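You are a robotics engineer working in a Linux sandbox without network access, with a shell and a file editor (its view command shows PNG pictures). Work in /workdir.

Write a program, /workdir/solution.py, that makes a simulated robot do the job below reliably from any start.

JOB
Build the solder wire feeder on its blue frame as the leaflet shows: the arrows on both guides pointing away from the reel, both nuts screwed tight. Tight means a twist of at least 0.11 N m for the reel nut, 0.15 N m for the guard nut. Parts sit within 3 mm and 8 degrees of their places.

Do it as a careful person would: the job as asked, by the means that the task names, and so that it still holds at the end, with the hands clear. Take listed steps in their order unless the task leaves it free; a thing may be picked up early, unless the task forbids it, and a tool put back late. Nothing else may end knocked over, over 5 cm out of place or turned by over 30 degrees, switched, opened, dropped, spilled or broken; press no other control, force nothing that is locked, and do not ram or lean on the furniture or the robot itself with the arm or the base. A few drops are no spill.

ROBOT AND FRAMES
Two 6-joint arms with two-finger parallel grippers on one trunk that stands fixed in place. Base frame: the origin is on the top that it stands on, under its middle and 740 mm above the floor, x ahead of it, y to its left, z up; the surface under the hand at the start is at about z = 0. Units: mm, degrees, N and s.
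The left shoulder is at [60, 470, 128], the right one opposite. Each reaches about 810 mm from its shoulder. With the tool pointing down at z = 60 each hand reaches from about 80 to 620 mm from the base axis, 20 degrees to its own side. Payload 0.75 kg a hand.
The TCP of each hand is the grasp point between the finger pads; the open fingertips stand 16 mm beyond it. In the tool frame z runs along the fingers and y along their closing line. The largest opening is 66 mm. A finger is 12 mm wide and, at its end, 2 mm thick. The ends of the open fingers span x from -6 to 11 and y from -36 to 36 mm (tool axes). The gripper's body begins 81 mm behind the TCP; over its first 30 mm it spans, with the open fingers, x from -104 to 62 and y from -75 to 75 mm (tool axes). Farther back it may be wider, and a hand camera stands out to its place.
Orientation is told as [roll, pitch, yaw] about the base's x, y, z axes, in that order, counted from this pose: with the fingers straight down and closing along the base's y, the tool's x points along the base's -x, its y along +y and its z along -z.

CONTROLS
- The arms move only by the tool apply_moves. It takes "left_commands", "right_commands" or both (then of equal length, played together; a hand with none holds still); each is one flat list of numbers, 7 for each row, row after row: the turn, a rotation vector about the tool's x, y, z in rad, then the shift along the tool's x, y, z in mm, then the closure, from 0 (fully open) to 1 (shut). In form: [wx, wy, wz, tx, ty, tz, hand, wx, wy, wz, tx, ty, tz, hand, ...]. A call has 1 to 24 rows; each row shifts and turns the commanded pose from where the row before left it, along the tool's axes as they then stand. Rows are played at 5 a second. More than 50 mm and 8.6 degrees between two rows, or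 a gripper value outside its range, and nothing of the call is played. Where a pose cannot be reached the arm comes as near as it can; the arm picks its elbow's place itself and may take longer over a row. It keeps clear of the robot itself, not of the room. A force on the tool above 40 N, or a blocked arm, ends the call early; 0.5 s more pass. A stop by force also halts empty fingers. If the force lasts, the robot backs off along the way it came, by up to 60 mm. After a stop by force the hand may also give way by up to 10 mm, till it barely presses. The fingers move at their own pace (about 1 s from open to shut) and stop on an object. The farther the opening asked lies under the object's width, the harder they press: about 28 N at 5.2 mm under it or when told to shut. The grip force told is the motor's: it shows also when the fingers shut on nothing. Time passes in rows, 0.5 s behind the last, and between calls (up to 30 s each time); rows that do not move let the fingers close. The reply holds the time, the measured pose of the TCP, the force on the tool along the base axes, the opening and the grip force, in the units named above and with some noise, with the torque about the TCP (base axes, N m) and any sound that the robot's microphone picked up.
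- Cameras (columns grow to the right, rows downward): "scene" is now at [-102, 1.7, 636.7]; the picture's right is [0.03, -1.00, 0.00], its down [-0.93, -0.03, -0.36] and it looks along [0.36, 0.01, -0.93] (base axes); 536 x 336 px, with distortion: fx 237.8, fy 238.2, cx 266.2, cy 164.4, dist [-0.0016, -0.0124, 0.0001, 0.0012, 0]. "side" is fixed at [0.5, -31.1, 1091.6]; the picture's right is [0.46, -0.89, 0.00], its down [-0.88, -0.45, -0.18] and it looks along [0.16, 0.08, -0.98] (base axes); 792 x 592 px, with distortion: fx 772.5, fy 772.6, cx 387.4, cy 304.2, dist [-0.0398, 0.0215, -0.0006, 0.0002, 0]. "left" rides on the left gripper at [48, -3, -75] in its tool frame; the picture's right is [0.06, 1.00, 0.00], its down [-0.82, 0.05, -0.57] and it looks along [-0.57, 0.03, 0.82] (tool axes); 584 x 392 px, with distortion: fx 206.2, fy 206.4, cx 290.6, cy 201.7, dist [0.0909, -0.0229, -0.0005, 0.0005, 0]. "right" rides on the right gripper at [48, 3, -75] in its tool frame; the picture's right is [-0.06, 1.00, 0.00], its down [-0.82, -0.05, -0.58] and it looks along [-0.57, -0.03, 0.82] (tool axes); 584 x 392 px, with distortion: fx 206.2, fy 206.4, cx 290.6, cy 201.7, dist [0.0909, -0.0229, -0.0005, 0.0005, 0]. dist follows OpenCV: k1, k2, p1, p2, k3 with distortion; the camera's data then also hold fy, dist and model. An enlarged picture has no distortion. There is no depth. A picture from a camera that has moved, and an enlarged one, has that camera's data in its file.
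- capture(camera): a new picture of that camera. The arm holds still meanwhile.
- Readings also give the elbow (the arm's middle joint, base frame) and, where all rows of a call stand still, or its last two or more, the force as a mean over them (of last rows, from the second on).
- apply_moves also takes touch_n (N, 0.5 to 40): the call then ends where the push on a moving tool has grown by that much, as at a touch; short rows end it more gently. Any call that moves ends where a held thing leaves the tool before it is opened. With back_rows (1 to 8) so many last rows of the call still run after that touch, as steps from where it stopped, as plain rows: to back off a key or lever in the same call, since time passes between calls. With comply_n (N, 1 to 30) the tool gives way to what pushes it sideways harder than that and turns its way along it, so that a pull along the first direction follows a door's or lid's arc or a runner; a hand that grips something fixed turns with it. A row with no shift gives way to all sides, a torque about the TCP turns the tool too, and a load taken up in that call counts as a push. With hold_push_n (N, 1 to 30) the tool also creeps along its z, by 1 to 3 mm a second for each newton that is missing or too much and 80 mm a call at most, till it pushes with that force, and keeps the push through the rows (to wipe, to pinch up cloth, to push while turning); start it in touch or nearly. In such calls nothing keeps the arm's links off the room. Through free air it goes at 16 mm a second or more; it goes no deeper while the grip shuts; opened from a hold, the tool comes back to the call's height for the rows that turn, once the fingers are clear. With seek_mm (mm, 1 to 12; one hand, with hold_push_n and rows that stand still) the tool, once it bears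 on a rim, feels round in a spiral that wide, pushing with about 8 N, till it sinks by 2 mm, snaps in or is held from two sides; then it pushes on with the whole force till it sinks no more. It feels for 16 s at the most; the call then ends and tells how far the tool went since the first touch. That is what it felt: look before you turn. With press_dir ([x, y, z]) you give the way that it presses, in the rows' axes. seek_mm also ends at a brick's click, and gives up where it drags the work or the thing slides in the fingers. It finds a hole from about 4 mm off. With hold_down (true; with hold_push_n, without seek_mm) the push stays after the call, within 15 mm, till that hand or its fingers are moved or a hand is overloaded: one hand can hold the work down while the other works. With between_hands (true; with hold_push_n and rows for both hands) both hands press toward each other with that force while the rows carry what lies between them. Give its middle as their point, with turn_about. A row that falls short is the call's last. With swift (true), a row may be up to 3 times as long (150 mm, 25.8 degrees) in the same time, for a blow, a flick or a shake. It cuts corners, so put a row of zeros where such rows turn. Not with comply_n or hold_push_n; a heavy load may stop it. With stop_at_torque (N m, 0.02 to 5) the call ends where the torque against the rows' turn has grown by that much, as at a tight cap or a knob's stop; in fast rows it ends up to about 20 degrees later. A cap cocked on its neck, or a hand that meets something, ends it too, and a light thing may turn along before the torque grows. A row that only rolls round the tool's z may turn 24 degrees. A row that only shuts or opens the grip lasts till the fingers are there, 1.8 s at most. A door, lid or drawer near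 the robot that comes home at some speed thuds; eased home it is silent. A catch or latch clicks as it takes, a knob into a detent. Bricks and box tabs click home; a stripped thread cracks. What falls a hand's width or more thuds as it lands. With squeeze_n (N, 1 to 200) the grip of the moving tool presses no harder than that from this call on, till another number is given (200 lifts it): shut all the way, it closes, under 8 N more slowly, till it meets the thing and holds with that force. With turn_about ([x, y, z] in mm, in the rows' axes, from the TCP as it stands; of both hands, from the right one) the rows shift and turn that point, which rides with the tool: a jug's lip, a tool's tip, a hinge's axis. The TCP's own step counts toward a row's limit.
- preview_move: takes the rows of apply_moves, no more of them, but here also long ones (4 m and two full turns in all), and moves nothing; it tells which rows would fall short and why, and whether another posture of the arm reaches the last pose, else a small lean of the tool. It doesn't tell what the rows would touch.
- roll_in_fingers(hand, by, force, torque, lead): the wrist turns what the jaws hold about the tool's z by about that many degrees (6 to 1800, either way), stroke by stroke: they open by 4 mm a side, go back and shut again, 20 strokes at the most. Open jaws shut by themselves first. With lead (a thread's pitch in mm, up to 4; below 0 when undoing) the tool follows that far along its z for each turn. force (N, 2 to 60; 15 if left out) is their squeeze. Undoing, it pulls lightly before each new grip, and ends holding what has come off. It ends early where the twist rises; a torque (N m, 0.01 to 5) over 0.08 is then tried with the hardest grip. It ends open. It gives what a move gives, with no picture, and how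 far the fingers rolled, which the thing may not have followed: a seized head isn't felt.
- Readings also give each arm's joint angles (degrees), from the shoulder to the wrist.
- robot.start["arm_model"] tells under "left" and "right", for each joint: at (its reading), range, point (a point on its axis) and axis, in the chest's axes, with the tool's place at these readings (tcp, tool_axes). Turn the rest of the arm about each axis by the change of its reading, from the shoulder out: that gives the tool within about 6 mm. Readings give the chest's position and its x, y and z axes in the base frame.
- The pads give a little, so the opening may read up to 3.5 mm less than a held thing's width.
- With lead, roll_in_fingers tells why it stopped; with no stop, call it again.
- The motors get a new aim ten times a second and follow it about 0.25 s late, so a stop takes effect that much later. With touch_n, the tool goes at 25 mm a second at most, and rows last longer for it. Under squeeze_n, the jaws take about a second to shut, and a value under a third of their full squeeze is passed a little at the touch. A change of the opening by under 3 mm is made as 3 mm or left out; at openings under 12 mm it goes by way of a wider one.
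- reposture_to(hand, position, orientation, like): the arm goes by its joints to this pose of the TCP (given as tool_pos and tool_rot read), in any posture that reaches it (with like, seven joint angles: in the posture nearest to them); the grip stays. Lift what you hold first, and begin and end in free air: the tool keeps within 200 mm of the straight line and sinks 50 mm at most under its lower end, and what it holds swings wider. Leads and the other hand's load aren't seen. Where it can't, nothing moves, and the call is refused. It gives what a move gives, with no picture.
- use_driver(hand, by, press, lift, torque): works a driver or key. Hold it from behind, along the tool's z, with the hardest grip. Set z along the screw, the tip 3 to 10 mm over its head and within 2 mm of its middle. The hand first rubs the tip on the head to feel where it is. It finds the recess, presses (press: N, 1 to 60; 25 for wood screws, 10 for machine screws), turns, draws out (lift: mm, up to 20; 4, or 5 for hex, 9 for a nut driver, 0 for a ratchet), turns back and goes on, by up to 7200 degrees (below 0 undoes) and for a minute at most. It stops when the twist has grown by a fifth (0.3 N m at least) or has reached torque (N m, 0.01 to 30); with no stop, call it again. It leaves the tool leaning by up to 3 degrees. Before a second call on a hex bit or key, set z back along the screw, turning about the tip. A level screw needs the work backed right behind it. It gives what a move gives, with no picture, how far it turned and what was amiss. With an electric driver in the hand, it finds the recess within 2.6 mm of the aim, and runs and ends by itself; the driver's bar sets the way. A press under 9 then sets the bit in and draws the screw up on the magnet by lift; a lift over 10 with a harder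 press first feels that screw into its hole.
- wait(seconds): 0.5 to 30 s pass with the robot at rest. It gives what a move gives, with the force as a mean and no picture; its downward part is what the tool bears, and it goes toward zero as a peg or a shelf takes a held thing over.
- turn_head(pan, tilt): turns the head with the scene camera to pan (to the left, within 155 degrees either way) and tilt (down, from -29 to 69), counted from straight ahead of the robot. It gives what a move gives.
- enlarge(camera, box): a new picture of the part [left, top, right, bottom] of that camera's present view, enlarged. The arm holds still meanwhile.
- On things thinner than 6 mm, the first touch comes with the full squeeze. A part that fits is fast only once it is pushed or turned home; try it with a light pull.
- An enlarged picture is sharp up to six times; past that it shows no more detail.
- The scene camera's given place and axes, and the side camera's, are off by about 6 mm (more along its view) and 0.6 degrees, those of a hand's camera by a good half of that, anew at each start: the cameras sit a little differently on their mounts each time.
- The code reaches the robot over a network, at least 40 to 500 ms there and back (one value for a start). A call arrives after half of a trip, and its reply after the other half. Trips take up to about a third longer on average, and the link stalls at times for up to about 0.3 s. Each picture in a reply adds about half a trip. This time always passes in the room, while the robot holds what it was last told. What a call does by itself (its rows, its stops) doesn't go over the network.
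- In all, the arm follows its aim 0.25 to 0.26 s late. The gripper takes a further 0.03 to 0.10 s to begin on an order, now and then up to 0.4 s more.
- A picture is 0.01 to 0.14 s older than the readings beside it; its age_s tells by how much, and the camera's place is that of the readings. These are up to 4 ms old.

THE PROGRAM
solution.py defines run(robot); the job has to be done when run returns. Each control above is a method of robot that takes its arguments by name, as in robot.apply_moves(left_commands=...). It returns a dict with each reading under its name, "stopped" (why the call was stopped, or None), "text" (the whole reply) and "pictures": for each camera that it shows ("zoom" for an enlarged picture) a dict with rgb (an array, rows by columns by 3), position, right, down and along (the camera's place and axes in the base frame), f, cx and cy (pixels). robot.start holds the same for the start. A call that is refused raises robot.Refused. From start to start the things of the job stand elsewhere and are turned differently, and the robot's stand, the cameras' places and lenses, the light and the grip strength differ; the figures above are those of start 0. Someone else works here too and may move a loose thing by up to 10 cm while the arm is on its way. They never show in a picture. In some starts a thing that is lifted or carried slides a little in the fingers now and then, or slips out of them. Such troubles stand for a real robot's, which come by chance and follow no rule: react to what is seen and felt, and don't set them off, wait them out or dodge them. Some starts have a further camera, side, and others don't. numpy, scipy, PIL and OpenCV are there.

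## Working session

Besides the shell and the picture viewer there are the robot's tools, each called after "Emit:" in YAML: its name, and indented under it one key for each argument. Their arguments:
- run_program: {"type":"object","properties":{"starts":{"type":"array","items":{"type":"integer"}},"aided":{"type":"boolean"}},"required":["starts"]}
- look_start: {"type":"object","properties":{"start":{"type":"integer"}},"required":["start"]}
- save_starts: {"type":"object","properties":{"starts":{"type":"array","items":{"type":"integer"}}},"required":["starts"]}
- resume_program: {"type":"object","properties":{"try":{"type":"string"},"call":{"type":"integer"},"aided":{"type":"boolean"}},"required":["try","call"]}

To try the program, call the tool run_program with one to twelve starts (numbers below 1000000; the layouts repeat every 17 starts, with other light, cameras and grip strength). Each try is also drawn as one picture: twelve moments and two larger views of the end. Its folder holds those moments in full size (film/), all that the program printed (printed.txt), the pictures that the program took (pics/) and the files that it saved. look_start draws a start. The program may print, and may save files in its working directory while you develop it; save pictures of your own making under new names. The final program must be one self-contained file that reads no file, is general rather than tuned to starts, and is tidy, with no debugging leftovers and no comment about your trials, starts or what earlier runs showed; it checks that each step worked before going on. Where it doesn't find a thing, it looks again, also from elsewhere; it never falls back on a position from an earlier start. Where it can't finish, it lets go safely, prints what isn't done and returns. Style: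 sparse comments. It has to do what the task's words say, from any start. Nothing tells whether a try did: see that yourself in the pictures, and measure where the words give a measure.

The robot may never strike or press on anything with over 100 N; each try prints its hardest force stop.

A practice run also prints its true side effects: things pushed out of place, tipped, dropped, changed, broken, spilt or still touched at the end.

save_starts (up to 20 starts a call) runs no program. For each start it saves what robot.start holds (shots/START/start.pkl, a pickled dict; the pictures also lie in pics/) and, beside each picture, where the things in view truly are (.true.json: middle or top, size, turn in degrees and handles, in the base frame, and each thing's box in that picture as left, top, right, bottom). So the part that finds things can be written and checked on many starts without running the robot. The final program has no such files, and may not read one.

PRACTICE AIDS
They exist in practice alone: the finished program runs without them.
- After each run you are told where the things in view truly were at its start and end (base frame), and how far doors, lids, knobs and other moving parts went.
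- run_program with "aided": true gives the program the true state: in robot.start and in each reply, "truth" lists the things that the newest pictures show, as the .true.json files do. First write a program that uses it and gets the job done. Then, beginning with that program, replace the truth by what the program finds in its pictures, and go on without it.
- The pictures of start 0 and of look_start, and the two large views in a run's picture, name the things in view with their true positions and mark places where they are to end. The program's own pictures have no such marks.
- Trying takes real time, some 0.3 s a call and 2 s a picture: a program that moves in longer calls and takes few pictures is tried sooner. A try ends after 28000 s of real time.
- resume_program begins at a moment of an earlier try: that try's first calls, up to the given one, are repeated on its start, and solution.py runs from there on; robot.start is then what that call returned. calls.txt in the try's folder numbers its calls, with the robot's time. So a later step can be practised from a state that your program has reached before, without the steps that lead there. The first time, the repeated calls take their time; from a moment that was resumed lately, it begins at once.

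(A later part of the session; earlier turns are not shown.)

```bash
cd /workdir && wc -l src/*.py solution.py && cat exp/undo.py && cat src/h_job.py
```

```text
    65 src/a_geom.py
    99 src/b_shape.py
   162 src/c_view.py
    93 src/d_models.py
    83 src/d_parts.py
   111 src/e_find.py
   252 src/f_arm.py
   259 src/g_room.py
   523 src/h_job.py
  1692 solution.py
  3339 total

_screw = Job.screw
def _probe(self, arm, kind):
    _screw(self, arm, kind)
    start, end = self.sweep(arm, kind)
    self.regrip(arm, kind, start + 75)
    arm.move(shift(z=-2) @ arm.tool, free=False)
    out = [arm.torque]
    for i in range(20):
        arm.roll(-2.99, 3); out.append(arm.torque)
    LOG("undo", kind.name, np.round(100 * np.array(out)).astype(int), arm.gap)
    self.regrip(arm, kind, start)
    _screw(self, arm, kind)
Job.screw = _probe


# ---------------------------------------------------------------- what the hands see

class Sight:
    """Fits things in the hands' pictures. frame is the frame's pose as last seen, tilt and all."""

    def __init__(self, room):
        self.room, self.frame = room, None

    def see_frame(self, arm, views, fresh=False, doubt=1.0):
        """Fits the frame; looks for it all over the first picture if it is not where it was."""
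        view = views[0]
        hand = [view.fingers] + ([(arm.load.shape, view.tool @ arm.held, 0.8)] if arm.load else [])
        prior = self.room.frame if fresh else self.frame
        spread = np.array([6, 6, 2.5, 0.6, 0.6, 3] if fresh else [3, 3, 1, 0.3, 0.3, 2]) * doubt

        def fit(T):
            for reach in ((4 * doubt, 2), (2, 1, 0.5)):
                result = Fit(FRAME, views, T, spread, others=hand + self.room.mounted(T), reach=reach)
                T = result.pose
            return result

        def best(fits):
            return max(fits, key=lambda f: f.score + f.weakest)

        found = fit(prior)
        if found.weakest < (0.48 if fresh else 0.38):
            found = best([found] + [fit(prior @ shift(*step)) for step in [*ring(0, 0, 0, 4.5, 6), *ring(0, 0, 0, 9, 8)]])
        if found.weakest < 0.33:
            finds = search(BASE, Tones(view, hidden_by(view, hand)), prior[:3, 3], 140, hand)
            found = best([found] + [fit(T) for _, T in finds[:6] if abs(yaw_of(inv(prior) @ T)) < 60])
        LOG(f"frame {found.score:.2f}/{found.weakest:.2f} moved {twist(inv(prior) @ found.pose).round(1)} sd {found.spread.round(2)}")  # dev
        SHOW("frame", views, [(FRAME, found.pose, hand + self.room.mounted(found.pose))], arm)  # dev
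        if found.score < 0.33 or found.weakest < 0.25:
            raise Trouble("the frame is not in sight")
        self.frame, self.room.frame = found.pose, upright(found.pose, PLATE_Z)
        return found

    def see_load(self, arm):
        """Fits the held part, which may have slid or swung between the fingers; gives the picture if it is found."""
        view = arm.zoom(apply(arm.tool @ arm.held, arm.load.shape.points), 14)
        kind, prior = arm.load, view.tool @ arm.held
        pivot = view.tool @ shift(2, 0, TIP - 3)

        def fit(T, slack):
            spread = [1.5 * slack, 0.6, 1.5 * slack, 0.8, 1.5 * slack, 1.5 if kind.period else 0.01]
            return Fit(kind.shape, [view], T, spread, pivot, [view.fingers], (2, 1, 0.4))

        steps = [(0, 0, 0)] + [(x, 0, z) for x in (-1.2, 1.2) for z in (-3, -1, 2) if not arm.sureness]
        found = best_of(fit(pivot @ shift(*step) @ inv(pivot) @ prior, 1) for step in steps)
        if found.score < max(0.9 * arm.sureness, 0.5):
            slips = [pivot @ shift(x, 0, z) @ turn(y=swing) @ inv(pivot) @ prior
                     for x in (-5, 0, 5) for z in (-3, 1, 5, 9) for swing in (-30, -15, 0, 15, 30)]
            other = fit(best_of(fit(T, 3) for T in slips).pose, 2)
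            found = other if other.score > found.score + 0.03 else found
        LOG(f"held {found.score:.2f} moved {twist(inv(pivot) @ found.pose @ inv(prior) @ pivot).round(1)} sd {found.spread.round(2)} gap {arm.gap}")  # dev
        SHOW("held", [view], [(kind.shape, found.pose, [view.fingers])], arm, kind)  # dev
        if found.score < 0.33:
            return None
        arm.held, arm.sureness = inv(view.tool) @ found.pose, found.score
        return view

    def inspect(self, arm, frame=True, fresh=False):
        """Looks at the held part and at the frame under it."""
        close = self.see_load(arm)
        if close is None:
            raise Trouble(f"the {arm.load.name} has turned in the fingers")
        if frame:
            self.see_frame(arm, [arm.look(), close], fresh)

    def see_fingers(self, arm):
        """Finds where the camera sits on the gripper, from the outline of the open fingers."""
        outline, view = finger_outline(arm.gap), arm.look()
        fit = best_of(Fit(outline, [view], view.tool, [5, 5, 5, 0.4, 0.4, 0.4], reach=(4, 2, 0.8, 0.4), start=view.tool @ shift(*step))
                      for step in itertools.product((-5, 0, 5), (-4, 4), (-5, 0, 5)))
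        LOG(f"fingers {fit.score:.2f} {twist(inv(view.tool) @ fit.pose).round(2)} sd {fit.spread.round(2)}")  # dev
        if fit.score > 0.6:
            arm.mount = inv(fit.pose) @ view.pose
        return fit.score > 0.6

    def spot(self, arm, kind, expected, radius=130):
        """The pose of a thing in the hand's picture, near where it is expected; None if it is not there."""
        view = arm.look()
        covers = [view.fingers] + ([] if self.room.frame is None else self.room.mounted(self.room.frame))
        finds = search(kind, Tones(view, hidden_by(view, covers)), expected[:3, 3], radius, covers)
        LOG("spot", [(round(q, 2), (T[:3, 3] - expected[:3, 3]).round()) for q, T in finds[:1]])  # dev
        SHOW("spot", [view], [(kind.shape, T, covers) for _, T in finds[:1]], arm, kind)  # dev
        if finds and finds[0][0] > 0.75:
            return kind.alike(upright(finds[0][1], finds[0][1][2, 3]), expected)
        return None

    def refine(self, arm, kind, part, doubt, others=()):
        view = arm.zoom(apply(part, kind.shape.points), 8 + 2 * doubt)
        starts = [part] + [part @ shift(*step) for step in ring(0, 0, 0, doubt, 6)]
        starts += [part @ turn(z=yaw) for yaw in (-20, 20) if kind.period == 60]
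        fit = best_of(Fit(kind.shape, [view], part, kind.spread(doubt, 0.6 * doubt, 0.3, 5 * doubt), others=[view.fingers, *others],
                          reach=(2.5, 1.2, 0.5), start=T) for T in starts)
        LOG(f"refine {fit.score:.2f} moved {twist(inv(part) @ fit.pose).round(1)} z {fit.pose[2, 3]:.1f} sd {fit.spread.round(2)} arrow {kind.arrow(view, fit.pose):.2f}")  # dev
        SHOW("refine", [view], [(kind.shape, fit.pose, [view.fingers, *others])], arm, kind)  # dev
        if fit.score < 0.35 or kind.arrow(view, fit.pose) < 0:
            raise Trouble(f"the {kind.name} is not where it was")
        return fit.pose

    def check(self, arm, kind):
        """The pose of a part that has been let go on its pins, relative to its seat; None if it is not there."""
        close = arm.zoom(apply(self.frame @ kind.seat, kind.shape.points), 14)
        self.room.seated.append(kind)
        try:
            self.see_frame(arm, [arm.look(), close])
        finally:
            self.room.seated.remove(kind)
        seat = self.frame @ kind.seat
        others = [close.fingers, *self.room.mounted(self.frame)]
        fits = [Fit(kind.shape, [close], seat @ shift(z=z), kind.spread(0.5, 2, 2, 3), others=others, reach=(2, 1, 0.5))
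                for z in np.arange(0, kind.entry + 2, 3)]
        fit = max(fits, key=lambda f: f.score + 0.05 * (f is fits[0]))
        miss = inv(seat) @ fit.pose
        LOG(f"check {kind.name} {fit.score:.2f} {twist(miss).round(1)} sd {fit.spread.round(2)} arrow {kind.arrow(close, fit.pose):.2f}")  # dev
        SHOW("check", [close], [(kind.shape, fit.pose, others)], arm, kind)  # dev
        return miss if fit.score > 0.35 and kind.arrow(close, fit.pose) >= 0 else None


# ---------------------------------------------------------------- the job

class Job:
    def __init__(self, robot):
        self.robot = robot
        self.arms = [Arm(robot, "left"), Arm(robot, "right")]
        self.room = Room(robot, self.arms)
        self.planner = Planner(self.room)
        self.sight = Sight(self.room)
        self.pinned = self.tight = False

    def travel(self, arm, goal):
        q = arm.joints_for(goal)
        if q is None:
            raise Trouble(f"the {arm.hand} arm can't reach")
        if not arm.follow(self.planner.route(arm, q)):
            raise Trouble(f"the {arm.hand} arm was stopped: {arm.stopped}")

    def park(self, but=None):
        for arm in self.arms:
            home = shift(arm.shoulder[0] + 170, arm.shoulder[1], 310) @ DOWN
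            if arm is not but and norm(arm.miss(home)[:3]) > 40:
                self.travel(arm, home)
                before = arm.read  # dev
                arm.reposture(arm.aim[:3, 3])
                LOG(f"parked {arm.hand} jump {twist(inv(before) @ arm.read).round(1)} drift {arm.drift.round(1)} bias {arm.bias.round(1)}")  # dev

    def calibrate(self, arm):
        """Finds the joints' offsets and the camera's mount from several views of the frame."""
        self.park(but=arm)
        sure = self.sight.see_fingers(arm)
        mount, first = arm.mount, self.room.frame
        known = any(other.calibrated for other in self.arms)
        doubts = np.r_[[2.0] * 6, [0.25 if sure else 4] * 3, [0.25] * 3, [2, 2, 0.3, 0.5] if known else [10, 10, 0.3, 2]]
        seen, x = [], np.zeros(16)

        def frame(x):
            return first @ untwist([*x[12:15], 0, 0, x[15]])

        def misfit(x):
            poses = [inv(frame(x)) @ arm.chain.forward(q + x[:6]) @ untwist(x[6:12]) @ mount @ T for q, T in seen]
            return np.concatenate([twist(T) / [0.4, 0.4, 0.6, 0.2, 0.2, 0.15] for T in poses] + [x / doubts])

        for distance, roll, aside in ((190, 0, (0, 0)), (130, 0, (30, 45)), (130, -45, (-45, 30)), (130, -110, (-20, -45)),
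                                      (130, 0, (45, -35)), (125, 90, (0, 0))):
            self.travel(arm, self.planner.vantage(arm, self.room.frame[:3, 3], distance, roll, aside))
            arm.play([arm.aim])
            view = arm.look()
            try:
                fit = self.sight.see_frame(arm, [view], True, 1.3 if seen else 3)
            except Trouble:
                continue
            seen.append((view.joints, inv(view.pose) @ fit.pose))
            x = least_squares(misfit, x, loss="soft_l1").x
            arm.offsets, arm.mount = x[:6], untwist(x[6:12]) @ mount
            self.room.frame = upright(frame(x), PLATE_Z)
        LOG("calibrated", arm.hand, len(seen), x.round(2), "rms", misfit(x)[:-16].reshape(-1, 6).std(0).round(1))  # dev
        if len(seen) < 3:
            raise Trouble(f"the {arm.hand} hand does not see the frame")
        if not known:
            self.room.correct_head(shift(*(self.room.frame - first)[:2, 3]))
        arm.calibrated = True

    def allowed(self, arm, tool):
        """Whether the robot itself lets the hand go there, and a little farther."""
        self.park(but=arm)
        out = tool[:2, 3] - arm.shoulder[:2]
        above = arm.joints_for(arm.raised(tool))
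        down = arm.joints_for(shift(*-4 * out / norm(out), -3) @ tool, above + arm.offsets)
        return down is not None and arm.allows(self.planner.route(arm, above) + [down])

    def choose(self, kind):
        verdicts = {}
        for carry in self.planner.carries(kind):
            for T in (carry.pick @ carry.grasp.tool, carry.put @ carry.grasp.tool):
                key = (carry.arm.hand, T.round(1).tobytes())
                if key not in verdicts:
                    verdicts[key] = self.allowed(carry.arm, T)
                if not verdicts[key]:
                    break
            else:
                LOG(f"plan {carry.arm.hand} g{[g is carry.grasp for g in kind.all_grasps].index(True)} cost {carry.cost:.1f} q6 {[round(carry.arm.joints_for(T @ carry.grasp.tool)[5]) for T in (carry.pick, carry.put)]}", '' if carry.final else f"to {carry.put[:2, 3].round()}")  # dev
                self.park(but=carry.arm)
                return carry
            if len(verdicts) > 60:
                break
        self.room.forget(kind)
        raise Trouble(f"no hand gets at the {kind.name}")

    def opening(self, kind, grasp, tool):
        """An opening that leaves as much room inside the fingers as outside them."""
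        room = clearance(tool, grasp.width + 4, self.room.obstacles(kind))
        return min(grasp.width + 4 + np.clip(room - 2, 0, 12), OPEN)

    @staticmethod
    def centre(arm, tool, across, up, aloft=False):
        """Corrects the pose of the open fingers round a part."""
        for _ in range(4):
            miss = arm.miss(tool)
            LOG(f"  centre {_} {miss.round(1)} F {arm.force} z {arm.tool[2, 3]:.1f}")  # dev
            if norm(miss[:2]) < across and abs(miss[2]) < up:
                break
            arm.move(tool, free=aloft or abs(miss[2]) < 3)

    @staticmethod
    def shut(arm, kind, grasp, part):
        held = inv(arm.tool) @ part
        arm.grip(0)
        LOG(f"gripped gap {arm.gap} of {grasp.width}, {arm.force}")  # dev
        if not -4 - 0.04 * grasp.width < arm.gap - grasp.width < 2:
            arm.grip(grasp.width + 12)
            raise Trouble(f"the fingers missed the {kind.name}")
        arm.load, arm.grasp, arm.sureness, arm.held_gap = kind, grasp, 0.0, arm.gap
        arm.held = shift(y=-apply(held, grasp.tool[:3, 3])[1]) @ held

    def take(self, kind, carry):
        """Finds a part from above, closes in on it and grips it."""
        arm, grasp = carry.arm, carry.grasp
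        arm.closure = 0.0
        self.travel(arm, arm.raised(carry.pick @ grasp.tool))
        level = carry.pick[2, 3]
        part = self.sight.spot(arm, kind, carry.pick) if level < 10 else carry.pick
        if part is None:
            self.room.forget(kind)
            raise Trouble(f"the {kind.name} is not where it was")
        self.room.loose[kind] = upright(part, level)
        obstacles = self.room.obstacles(kind)
        before, now = (self.planner.cost(arm, upright(T, level) @ grasp.tool, grasp.width, obstacles) for T in (carry.pick, part))
        if norm(part[:2, 3] - carry.pick[:2, 3]) > 35 or now > before + 6:
            raise Trouble(f"the {kind.name} lies otherwise than was thought")
        over = kind.height - grasp.tool[2, 3] + TIP
        arm.settle(arm.raised(shift(z=over + 35) @ part @ grasp.tool, 0), 4, 6)
        part = self.sight.refine(arm, kind, part, 4)
        arm.closure = 1 - self.opening(kind, grasp, part @ grasp.tool) / OPEN
        arm.settle(shift(z=over + 7) @ part @ grasp.tool, 1.5, 3)
        closer = self.sight.refine(arm, kind, part, 1.5)
        if norm(closer[:2, 3] - part[:2, 3]) > 3:
            raise Trouble(f"the {kind.name} is being moved")
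        arm.settle(shift(z=4) @ closer @ grasp.tool, 2, 2.5)
        self.centre(arm, closer @ grasp.tool, 1.0 if kind.torque else 1.5, 1.5)
        if arm.force[2] > 12:
            arm.move(shift(z=1.5) @ arm.tool, free=False)
        self.shut(arm, kind, grasp, closer)

    def lift(self, arm):
        """Lifts a part a little, out from under the frame's plate if need be, and checks how it hangs."""
        kind, gripped = arm.load, arm.held
        X = apply(inv(self.room.frame) @ arm.tool @ gripped, kind.shape.skin)
        if X[:, 2].max() < -5:
            steps = sorted((step for r in range(0, 25, 3) for step in ring(0, 0, 0, r, 4)), key=norm)
            out = next((step for step in steps if FRAME.distance((X + step) * [1, 1, 0]) > 3), np.zeros(3))
            if out.any():
                arm.move(shift(*self.room.frame[:3, :3] @ out + [0, 0, 2]) @ arm.tool, 6, free=False)
        arm.settle(shift(z=20) @ arm.tool, 5, 8)
        self.sight.inspect(arm, frame=False)
        if apply(arm.held @ inv(gripped), [0, 0, TIP])[2] > TIP + 4.5:
            raise Trouble(f"the {kind.name} has slid in the fingers")

    def release(self, arm):
        kind, grasp, arm.load = arm.load, arm.grasp, None
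        arm.relax()
        arm.grip(self.opening(kind, grasp, arm.tool))
        LOG(f"released z {arm.tool[2, 3]:.1f} F {arm.force}")  # dev
        arm.move(arm.raised(shift(z=kind.height - grasp.tool[2, 3] + TIP + 14) @ arm.tool, 0), 15, free=False)

    def put_down(self, arm, place):
        kind = arm.load
        if norm((arm.tool @ arm.held - place)[:2, 3]) > 15:
            self.travel(arm, arm.raised(place @ inv(arm.held)))
        arm.settle(shift(z=30) @ place @ inv(arm.held), 5, 6)
        if self.sight.see_load(arm):
            arm.settle(shift(z=8) @ place @ inv(arm.held), 3, 3)
        arm.sink(place @ inv(arm.held), press=2.5)
        LOG("put down", twist(inv(place) @ arm.tool @ arm.held).round(1), arm.force)  # dev
        self.room.loose[kind] = upright(arm.tool @ arm.held, 0)
        self.release(arm)

    def let_go(self):
        """Frees the hands: a part stays on its pins if it is on them, and else goes back on the bench."""
        for arm in self.arms:
            if arm.load is None:
                continue
            kind, part = arm.load, arm.tool @ arm.held
            if self.on_pins(kind, inv(self.room.frame @ kind.seat) @ part):
                self.pinned = True
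                self.release(arm)
            elif norm((part - upright(self.room.loose[kind], 0))[:3, 3]) < 35 and self.room.loose[kind][2, 3] < 10:
                self.put_down(arm, upright(part, 0))
            else:
                mover = (arm, Grasp(inv(arm.held), arm.grasp.width, 0.0))
                holds = [hold for _, (holds,) in self.planner.places(kind, [mover], self.room.obstacles(kind), [arm]) for hold in holds]
                self.put_down(arm, min(holds, key=lambda hold: hold[0])[1] if holds else upright(self.room.loose[kind], 0))

    @staticmethod
    def on_pins(kind, miss):
        return norm(miss[:2, 3]) < 4 and miss[2, 3] < kind.entry - 2.5

    def seat(self, arm, seat):
        """Brings the held part over its pins and down on them."""
        kind, sight = arm.load, self.sight

        def goal(height):
            return sight.frame @ shift(z=height) @ seat @ inv(arm.held)

        def miss():
            return twist(inv(sight.frame @ seat) @ arm.tool @ arm.held)

        sight.frame = self.room.frame
        self.travel(arm, arm.raised(goal(kind.entry + 22)))
        planned = self.planner.cost(arm, goal(0), arm.grasp.width, self.room.obstacles(kind), kind.entry + 12)
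        sight.inspect(arm, fresh=True)
        if self.planner.cost(arm, goal(0), arm.grasp.width, self.room.obstacles(kind), kind.entry + 12) > max(planned, 25) + 25:
            raise Trouble(f"the {kind.name} needs another grip")
        if arm.miss(goal(kind.entry + 22))[2] < -10:
            arm.settle(arm.raised(goal(kind.entry + 22), 0), 4, 5)
            sight.inspect(arm, fresh=True)
        for attempt in range(6):
            arm.settle(goal(kind.entry + 8), 2, 2.5)
            sight.inspect(arm)
            arm.settle(goal(kind.entry + 3), 0.7, 2.5, 7)
            arm.sink(goal(kind.entry - 4), 5.5, 2)
            LOG(f"in {miss().round(1)} F {arm.force}")  # dev
            sight.inspect(arm, frame=False)
            if miss()[2] < kind.entry - 2.5 and norm(miss()[:2]) < 2.5:
                for step in (6,) if kind.torque else (6, 10):
                    arm.sink(goal(0), step, step - 3)
                    LOG(f"down {miss().round(1)} F {arm.force}")  # dev
                    if miss()[2] < 1:
                        break
                sight.inspect(arm)
                LOG("seat", miss().round(1))  # dev
                deep = kind.entry - 2.5 if kind.torque else kind.entry - 4.5 if attempt else 4
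                if miss()[2] < deep and norm(miss()[:2]) < 2.5:
                    return
            arm.move(goal(kind.entry + 5), 10, free=False)
        raise Trouble(f"the {kind.name} does not go on")

    def sweep(self, arm, kind):
        """The clear range of the wrist's roll round the present one, growing as a nut is tightened."""
        obstacles = self.room.obstacles(kind)
        ends = []
        for way in (-10, 10):
            rolls = np.arange(arm.rolled, 16 * way, way)
            joints = [np.r_[arm.q[:5], -arm.side * roll] for roll in rolls]
            clear = [clearance(arm.chain.forward(q + arm.offsets), arm.gap + 12, obstacles) > 2 for q in joints[1:]]
            count = (clear + [False]).index(False)
            while count and not arm.allows(joints[1:count + 1]):
                count = max(count - 2, 0)
            ends.append(arm.rolled + count * way)
        LOG("sweep", np.round(ends), round(arm.rolled))  # dev
        return ends

    def regrip(self, arm, kind, roll):
        """Lets go of a nut, turns the wrist back to that roll and grips the nut again, well centred."""
        grasp, nut, arm.load = arm.grasp, arm.tool @ arm.held, None
        arm.relax()
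        arm.grip(grasp.width + 12)
        self.centre(arm, nut @ inv(arm.held), 2.5, 3, True)
        arm.roll(roll - arm.rolled)
        nut = self.sight.refine(arm, kind, kind.alike(nut, arm.tool @ DOWN), 1.5)
        LOG("nut", twist(inv(self.sight.frame @ kind.seat) @ nut).round(1))  # dev
        dragged = shift(*(nut - self.sight.frame @ kind.seat)[:2, 3])
        if norm(dragged[:2, 3]) > 2:
            self.sight.frame, self.room.frame = dragged @ self.sight.frame, dragged @ self.room.frame
        self.centre(arm, nut @ grasp.tool, 1.0, 2, True)
        self.shut(arm, kind, grasp, nut)

    def screw(self, arm, kind):
        """Runs a nut down its stud in strokes of the wrist; then turns on slowly, till the twist is well over its measure."""
        start, end = self.sweep(arm, kind)
        margins, snug, turned = [0.07, 0.07, 0.05, 0.03, 0.02], False, 0.0
        while turned < 5000 and margins:
            arm.move(shift(z=-3) @ arm.tool, free=False)
            first = arm.rolled
            LOG(f"  pressed {arm.tool[:3, 3].round(1)} F {arm.force} bias {arm.bias.round(2)}")  # dev
            if snug:
                arm.roll(min(47.9, end - first), 2, stop_at_torque=kind.torque + margins[0])
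                LOG(f"tighten {margins[0]} {first:.0f} {arm.rolled:.0f} Tz {arm.torque} F {arm.force} gap {arm.gap}")  # dev
                if "torque" in (arm.stopped or ""):
                    return
                snug = False
            else:
                snug = not arm.roll(end - first, 13, stop_at_torque=0.1)
                LOG(f"stroke {first:.0f} {arm.rolled:.0f} {arm.tool[:3, 3].round(1)} Tz {arm.torque} F {arm.force} gap {arm.gap}")  # dev
                margins = margins[1:] if snug and arm.rolled - first < 30 else margins
            turned += max(arm.rolled - first, 30)
            self.regrip(arm, kind, start)
        raise Trouble(f"the {kind.name} does not get tight")

    def hunt(self, kind, level=0.0):
        """Looks for a thing with the hands' cameras, all over the bench."""
        last = next((T[:2, 3] for other, T in self.room.absent[::-1] if other is kind), np.array([250.0, 0]))
        spots = np.array([last, *itertools.product((110, 330), (-330, -110, 110, 330))], float)
        for spot in spots[np.argsort(norm(spots - last))]:
            arm = min(self.arms, key=lambda arm: abs(norm(arm.shoulder[:2] - spot) - 330))
            arm.closure = 0.0
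            self.park(but=arm)
            self.travel(arm, self.planner.vantage(arm, [*spot, 0], 210, 0))
            T = self.sight.spot(arm, kind, shift(*spot, level), 190)
            if T is not None and self.room.on_bench(T[:2, 3]):
                return upright(T, level)
        raise Trouble(f"the {kind.name} is nowhere in sight")

    def examine(self, kind):
        """Looks at a part's seat, also from elsewhere if need be; gives its pose relative to the seat, or None."""
        seat = (self.room.frame @ kind.seat)[:3, 3]
        arm = min(self.arms, key=lambda arm: norm(arm.tool[:3, 3] - seat))
        found = None
        for roll in (None, 60, -60):
            if roll is not None or norm(arm.tool[:3, 3] - seat) > 140:
                arm.closure = 0.0
                self.park(but=arm)
                self.travel(arm, self.planner.vantage(arm, seat, 110, roll or 0))
            miss = self.sight.check(arm, kind)
            if miss is not None and miss[2, 3] < 3:
                return miss
            found = found if miss is None else miss
        return found

    def locate(self, kind):
        """Notes where a part is; gives its pose relative to its seat if it is on the frame."""
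        miss = self.examine(kind) if self.pinned else None
        if miss is None:
            self.pinned = False
            self.park()
            self.room.survey()
            miss = None if kind in self.room.loose else self.examine(kind)
        if miss is not None:
            self.room.loose[kind] = self.room.frame @ kind.seat @ miss
        elif kind not in self.room.loose:
            self.room.loose[kind] = self.hunt(kind)
        return miss

    def advance(self, kind):
        """Does the next thing that a part needs; True once it is seen to be fitted."""
        miss = self.locate(kind)
        if miss is not None and miss[2, 3] < 3 and (self.tight or not kind.torque):
            return True
        carry = self.choose(kind)
        arm = carry.arm
        self.take(kind, carry)
        if not (kind.torque and miss is not None and self.on_pins(kind, miss)):
            self.pinned = False
            self.lift(arm)
            if not carry.final:
                self.put_down(arm, carry.put)
                return False
            self.seat(arm, inv(self.room.frame) @ carry.put)
        self.pinned, self.tight = True, False
        if kind.torque:
            self.screw(arm, kind)
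            self.tight = True
        self.release(arm)
        return False

    def fit_part(self, kind):
        self.pinned = self.tight = False
        troubles = 0  # dev
        for _ in range(12):
            if troubles >= 4: break  # dev
            try:
                self.let_go()
                if self.advance(kind):
                    del self.room.loose[kind]
                    self.room.seated.append(kind)
                    return
            except (Trouble, self.robot.Refused) as trouble:
                print(f"Trying again: {trouble}")
                LOG("TROUBLE", trouble)  # dev
                troubles += 1  # dev
        raise Trouble(f"the {kind.name} could not be fitted")

    def build(self):
        for arm in self.arms:
            arm.reposture(arm.read[:3, 3] + [-20, 30 * arm.side, 25])
        self.park()
        self.room.survey()
        if self.room.frame is None:
            self.room.frame = self.hunt(BASE, PLATE_Z)
        for arm in sorted(self.arms, key=lambda arm: norm(arm.shoulder - self.room.frame[:3, 3])):
            self.calibrate(arm)
        for kind in PARTS:
            LOG("=====", kind.name)  # dev
            self.fit_part(kind)

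    def finish(self):
        self.let_go()
        self.park()


def run(robot):
    robot = TAP(robot)  # dev
    job = Job(robot)
    for step in (job.build, job.finish):
        try:
            step()
        except (Trouble, robot.Refused) as trouble:
            print(f"Stopped: {trouble}")
    left = [kind.name for kind in PARTS if kind not in job.room.seated]
    print("Not done: " + ", ".join(left) if left else "The feeder is built.")
```

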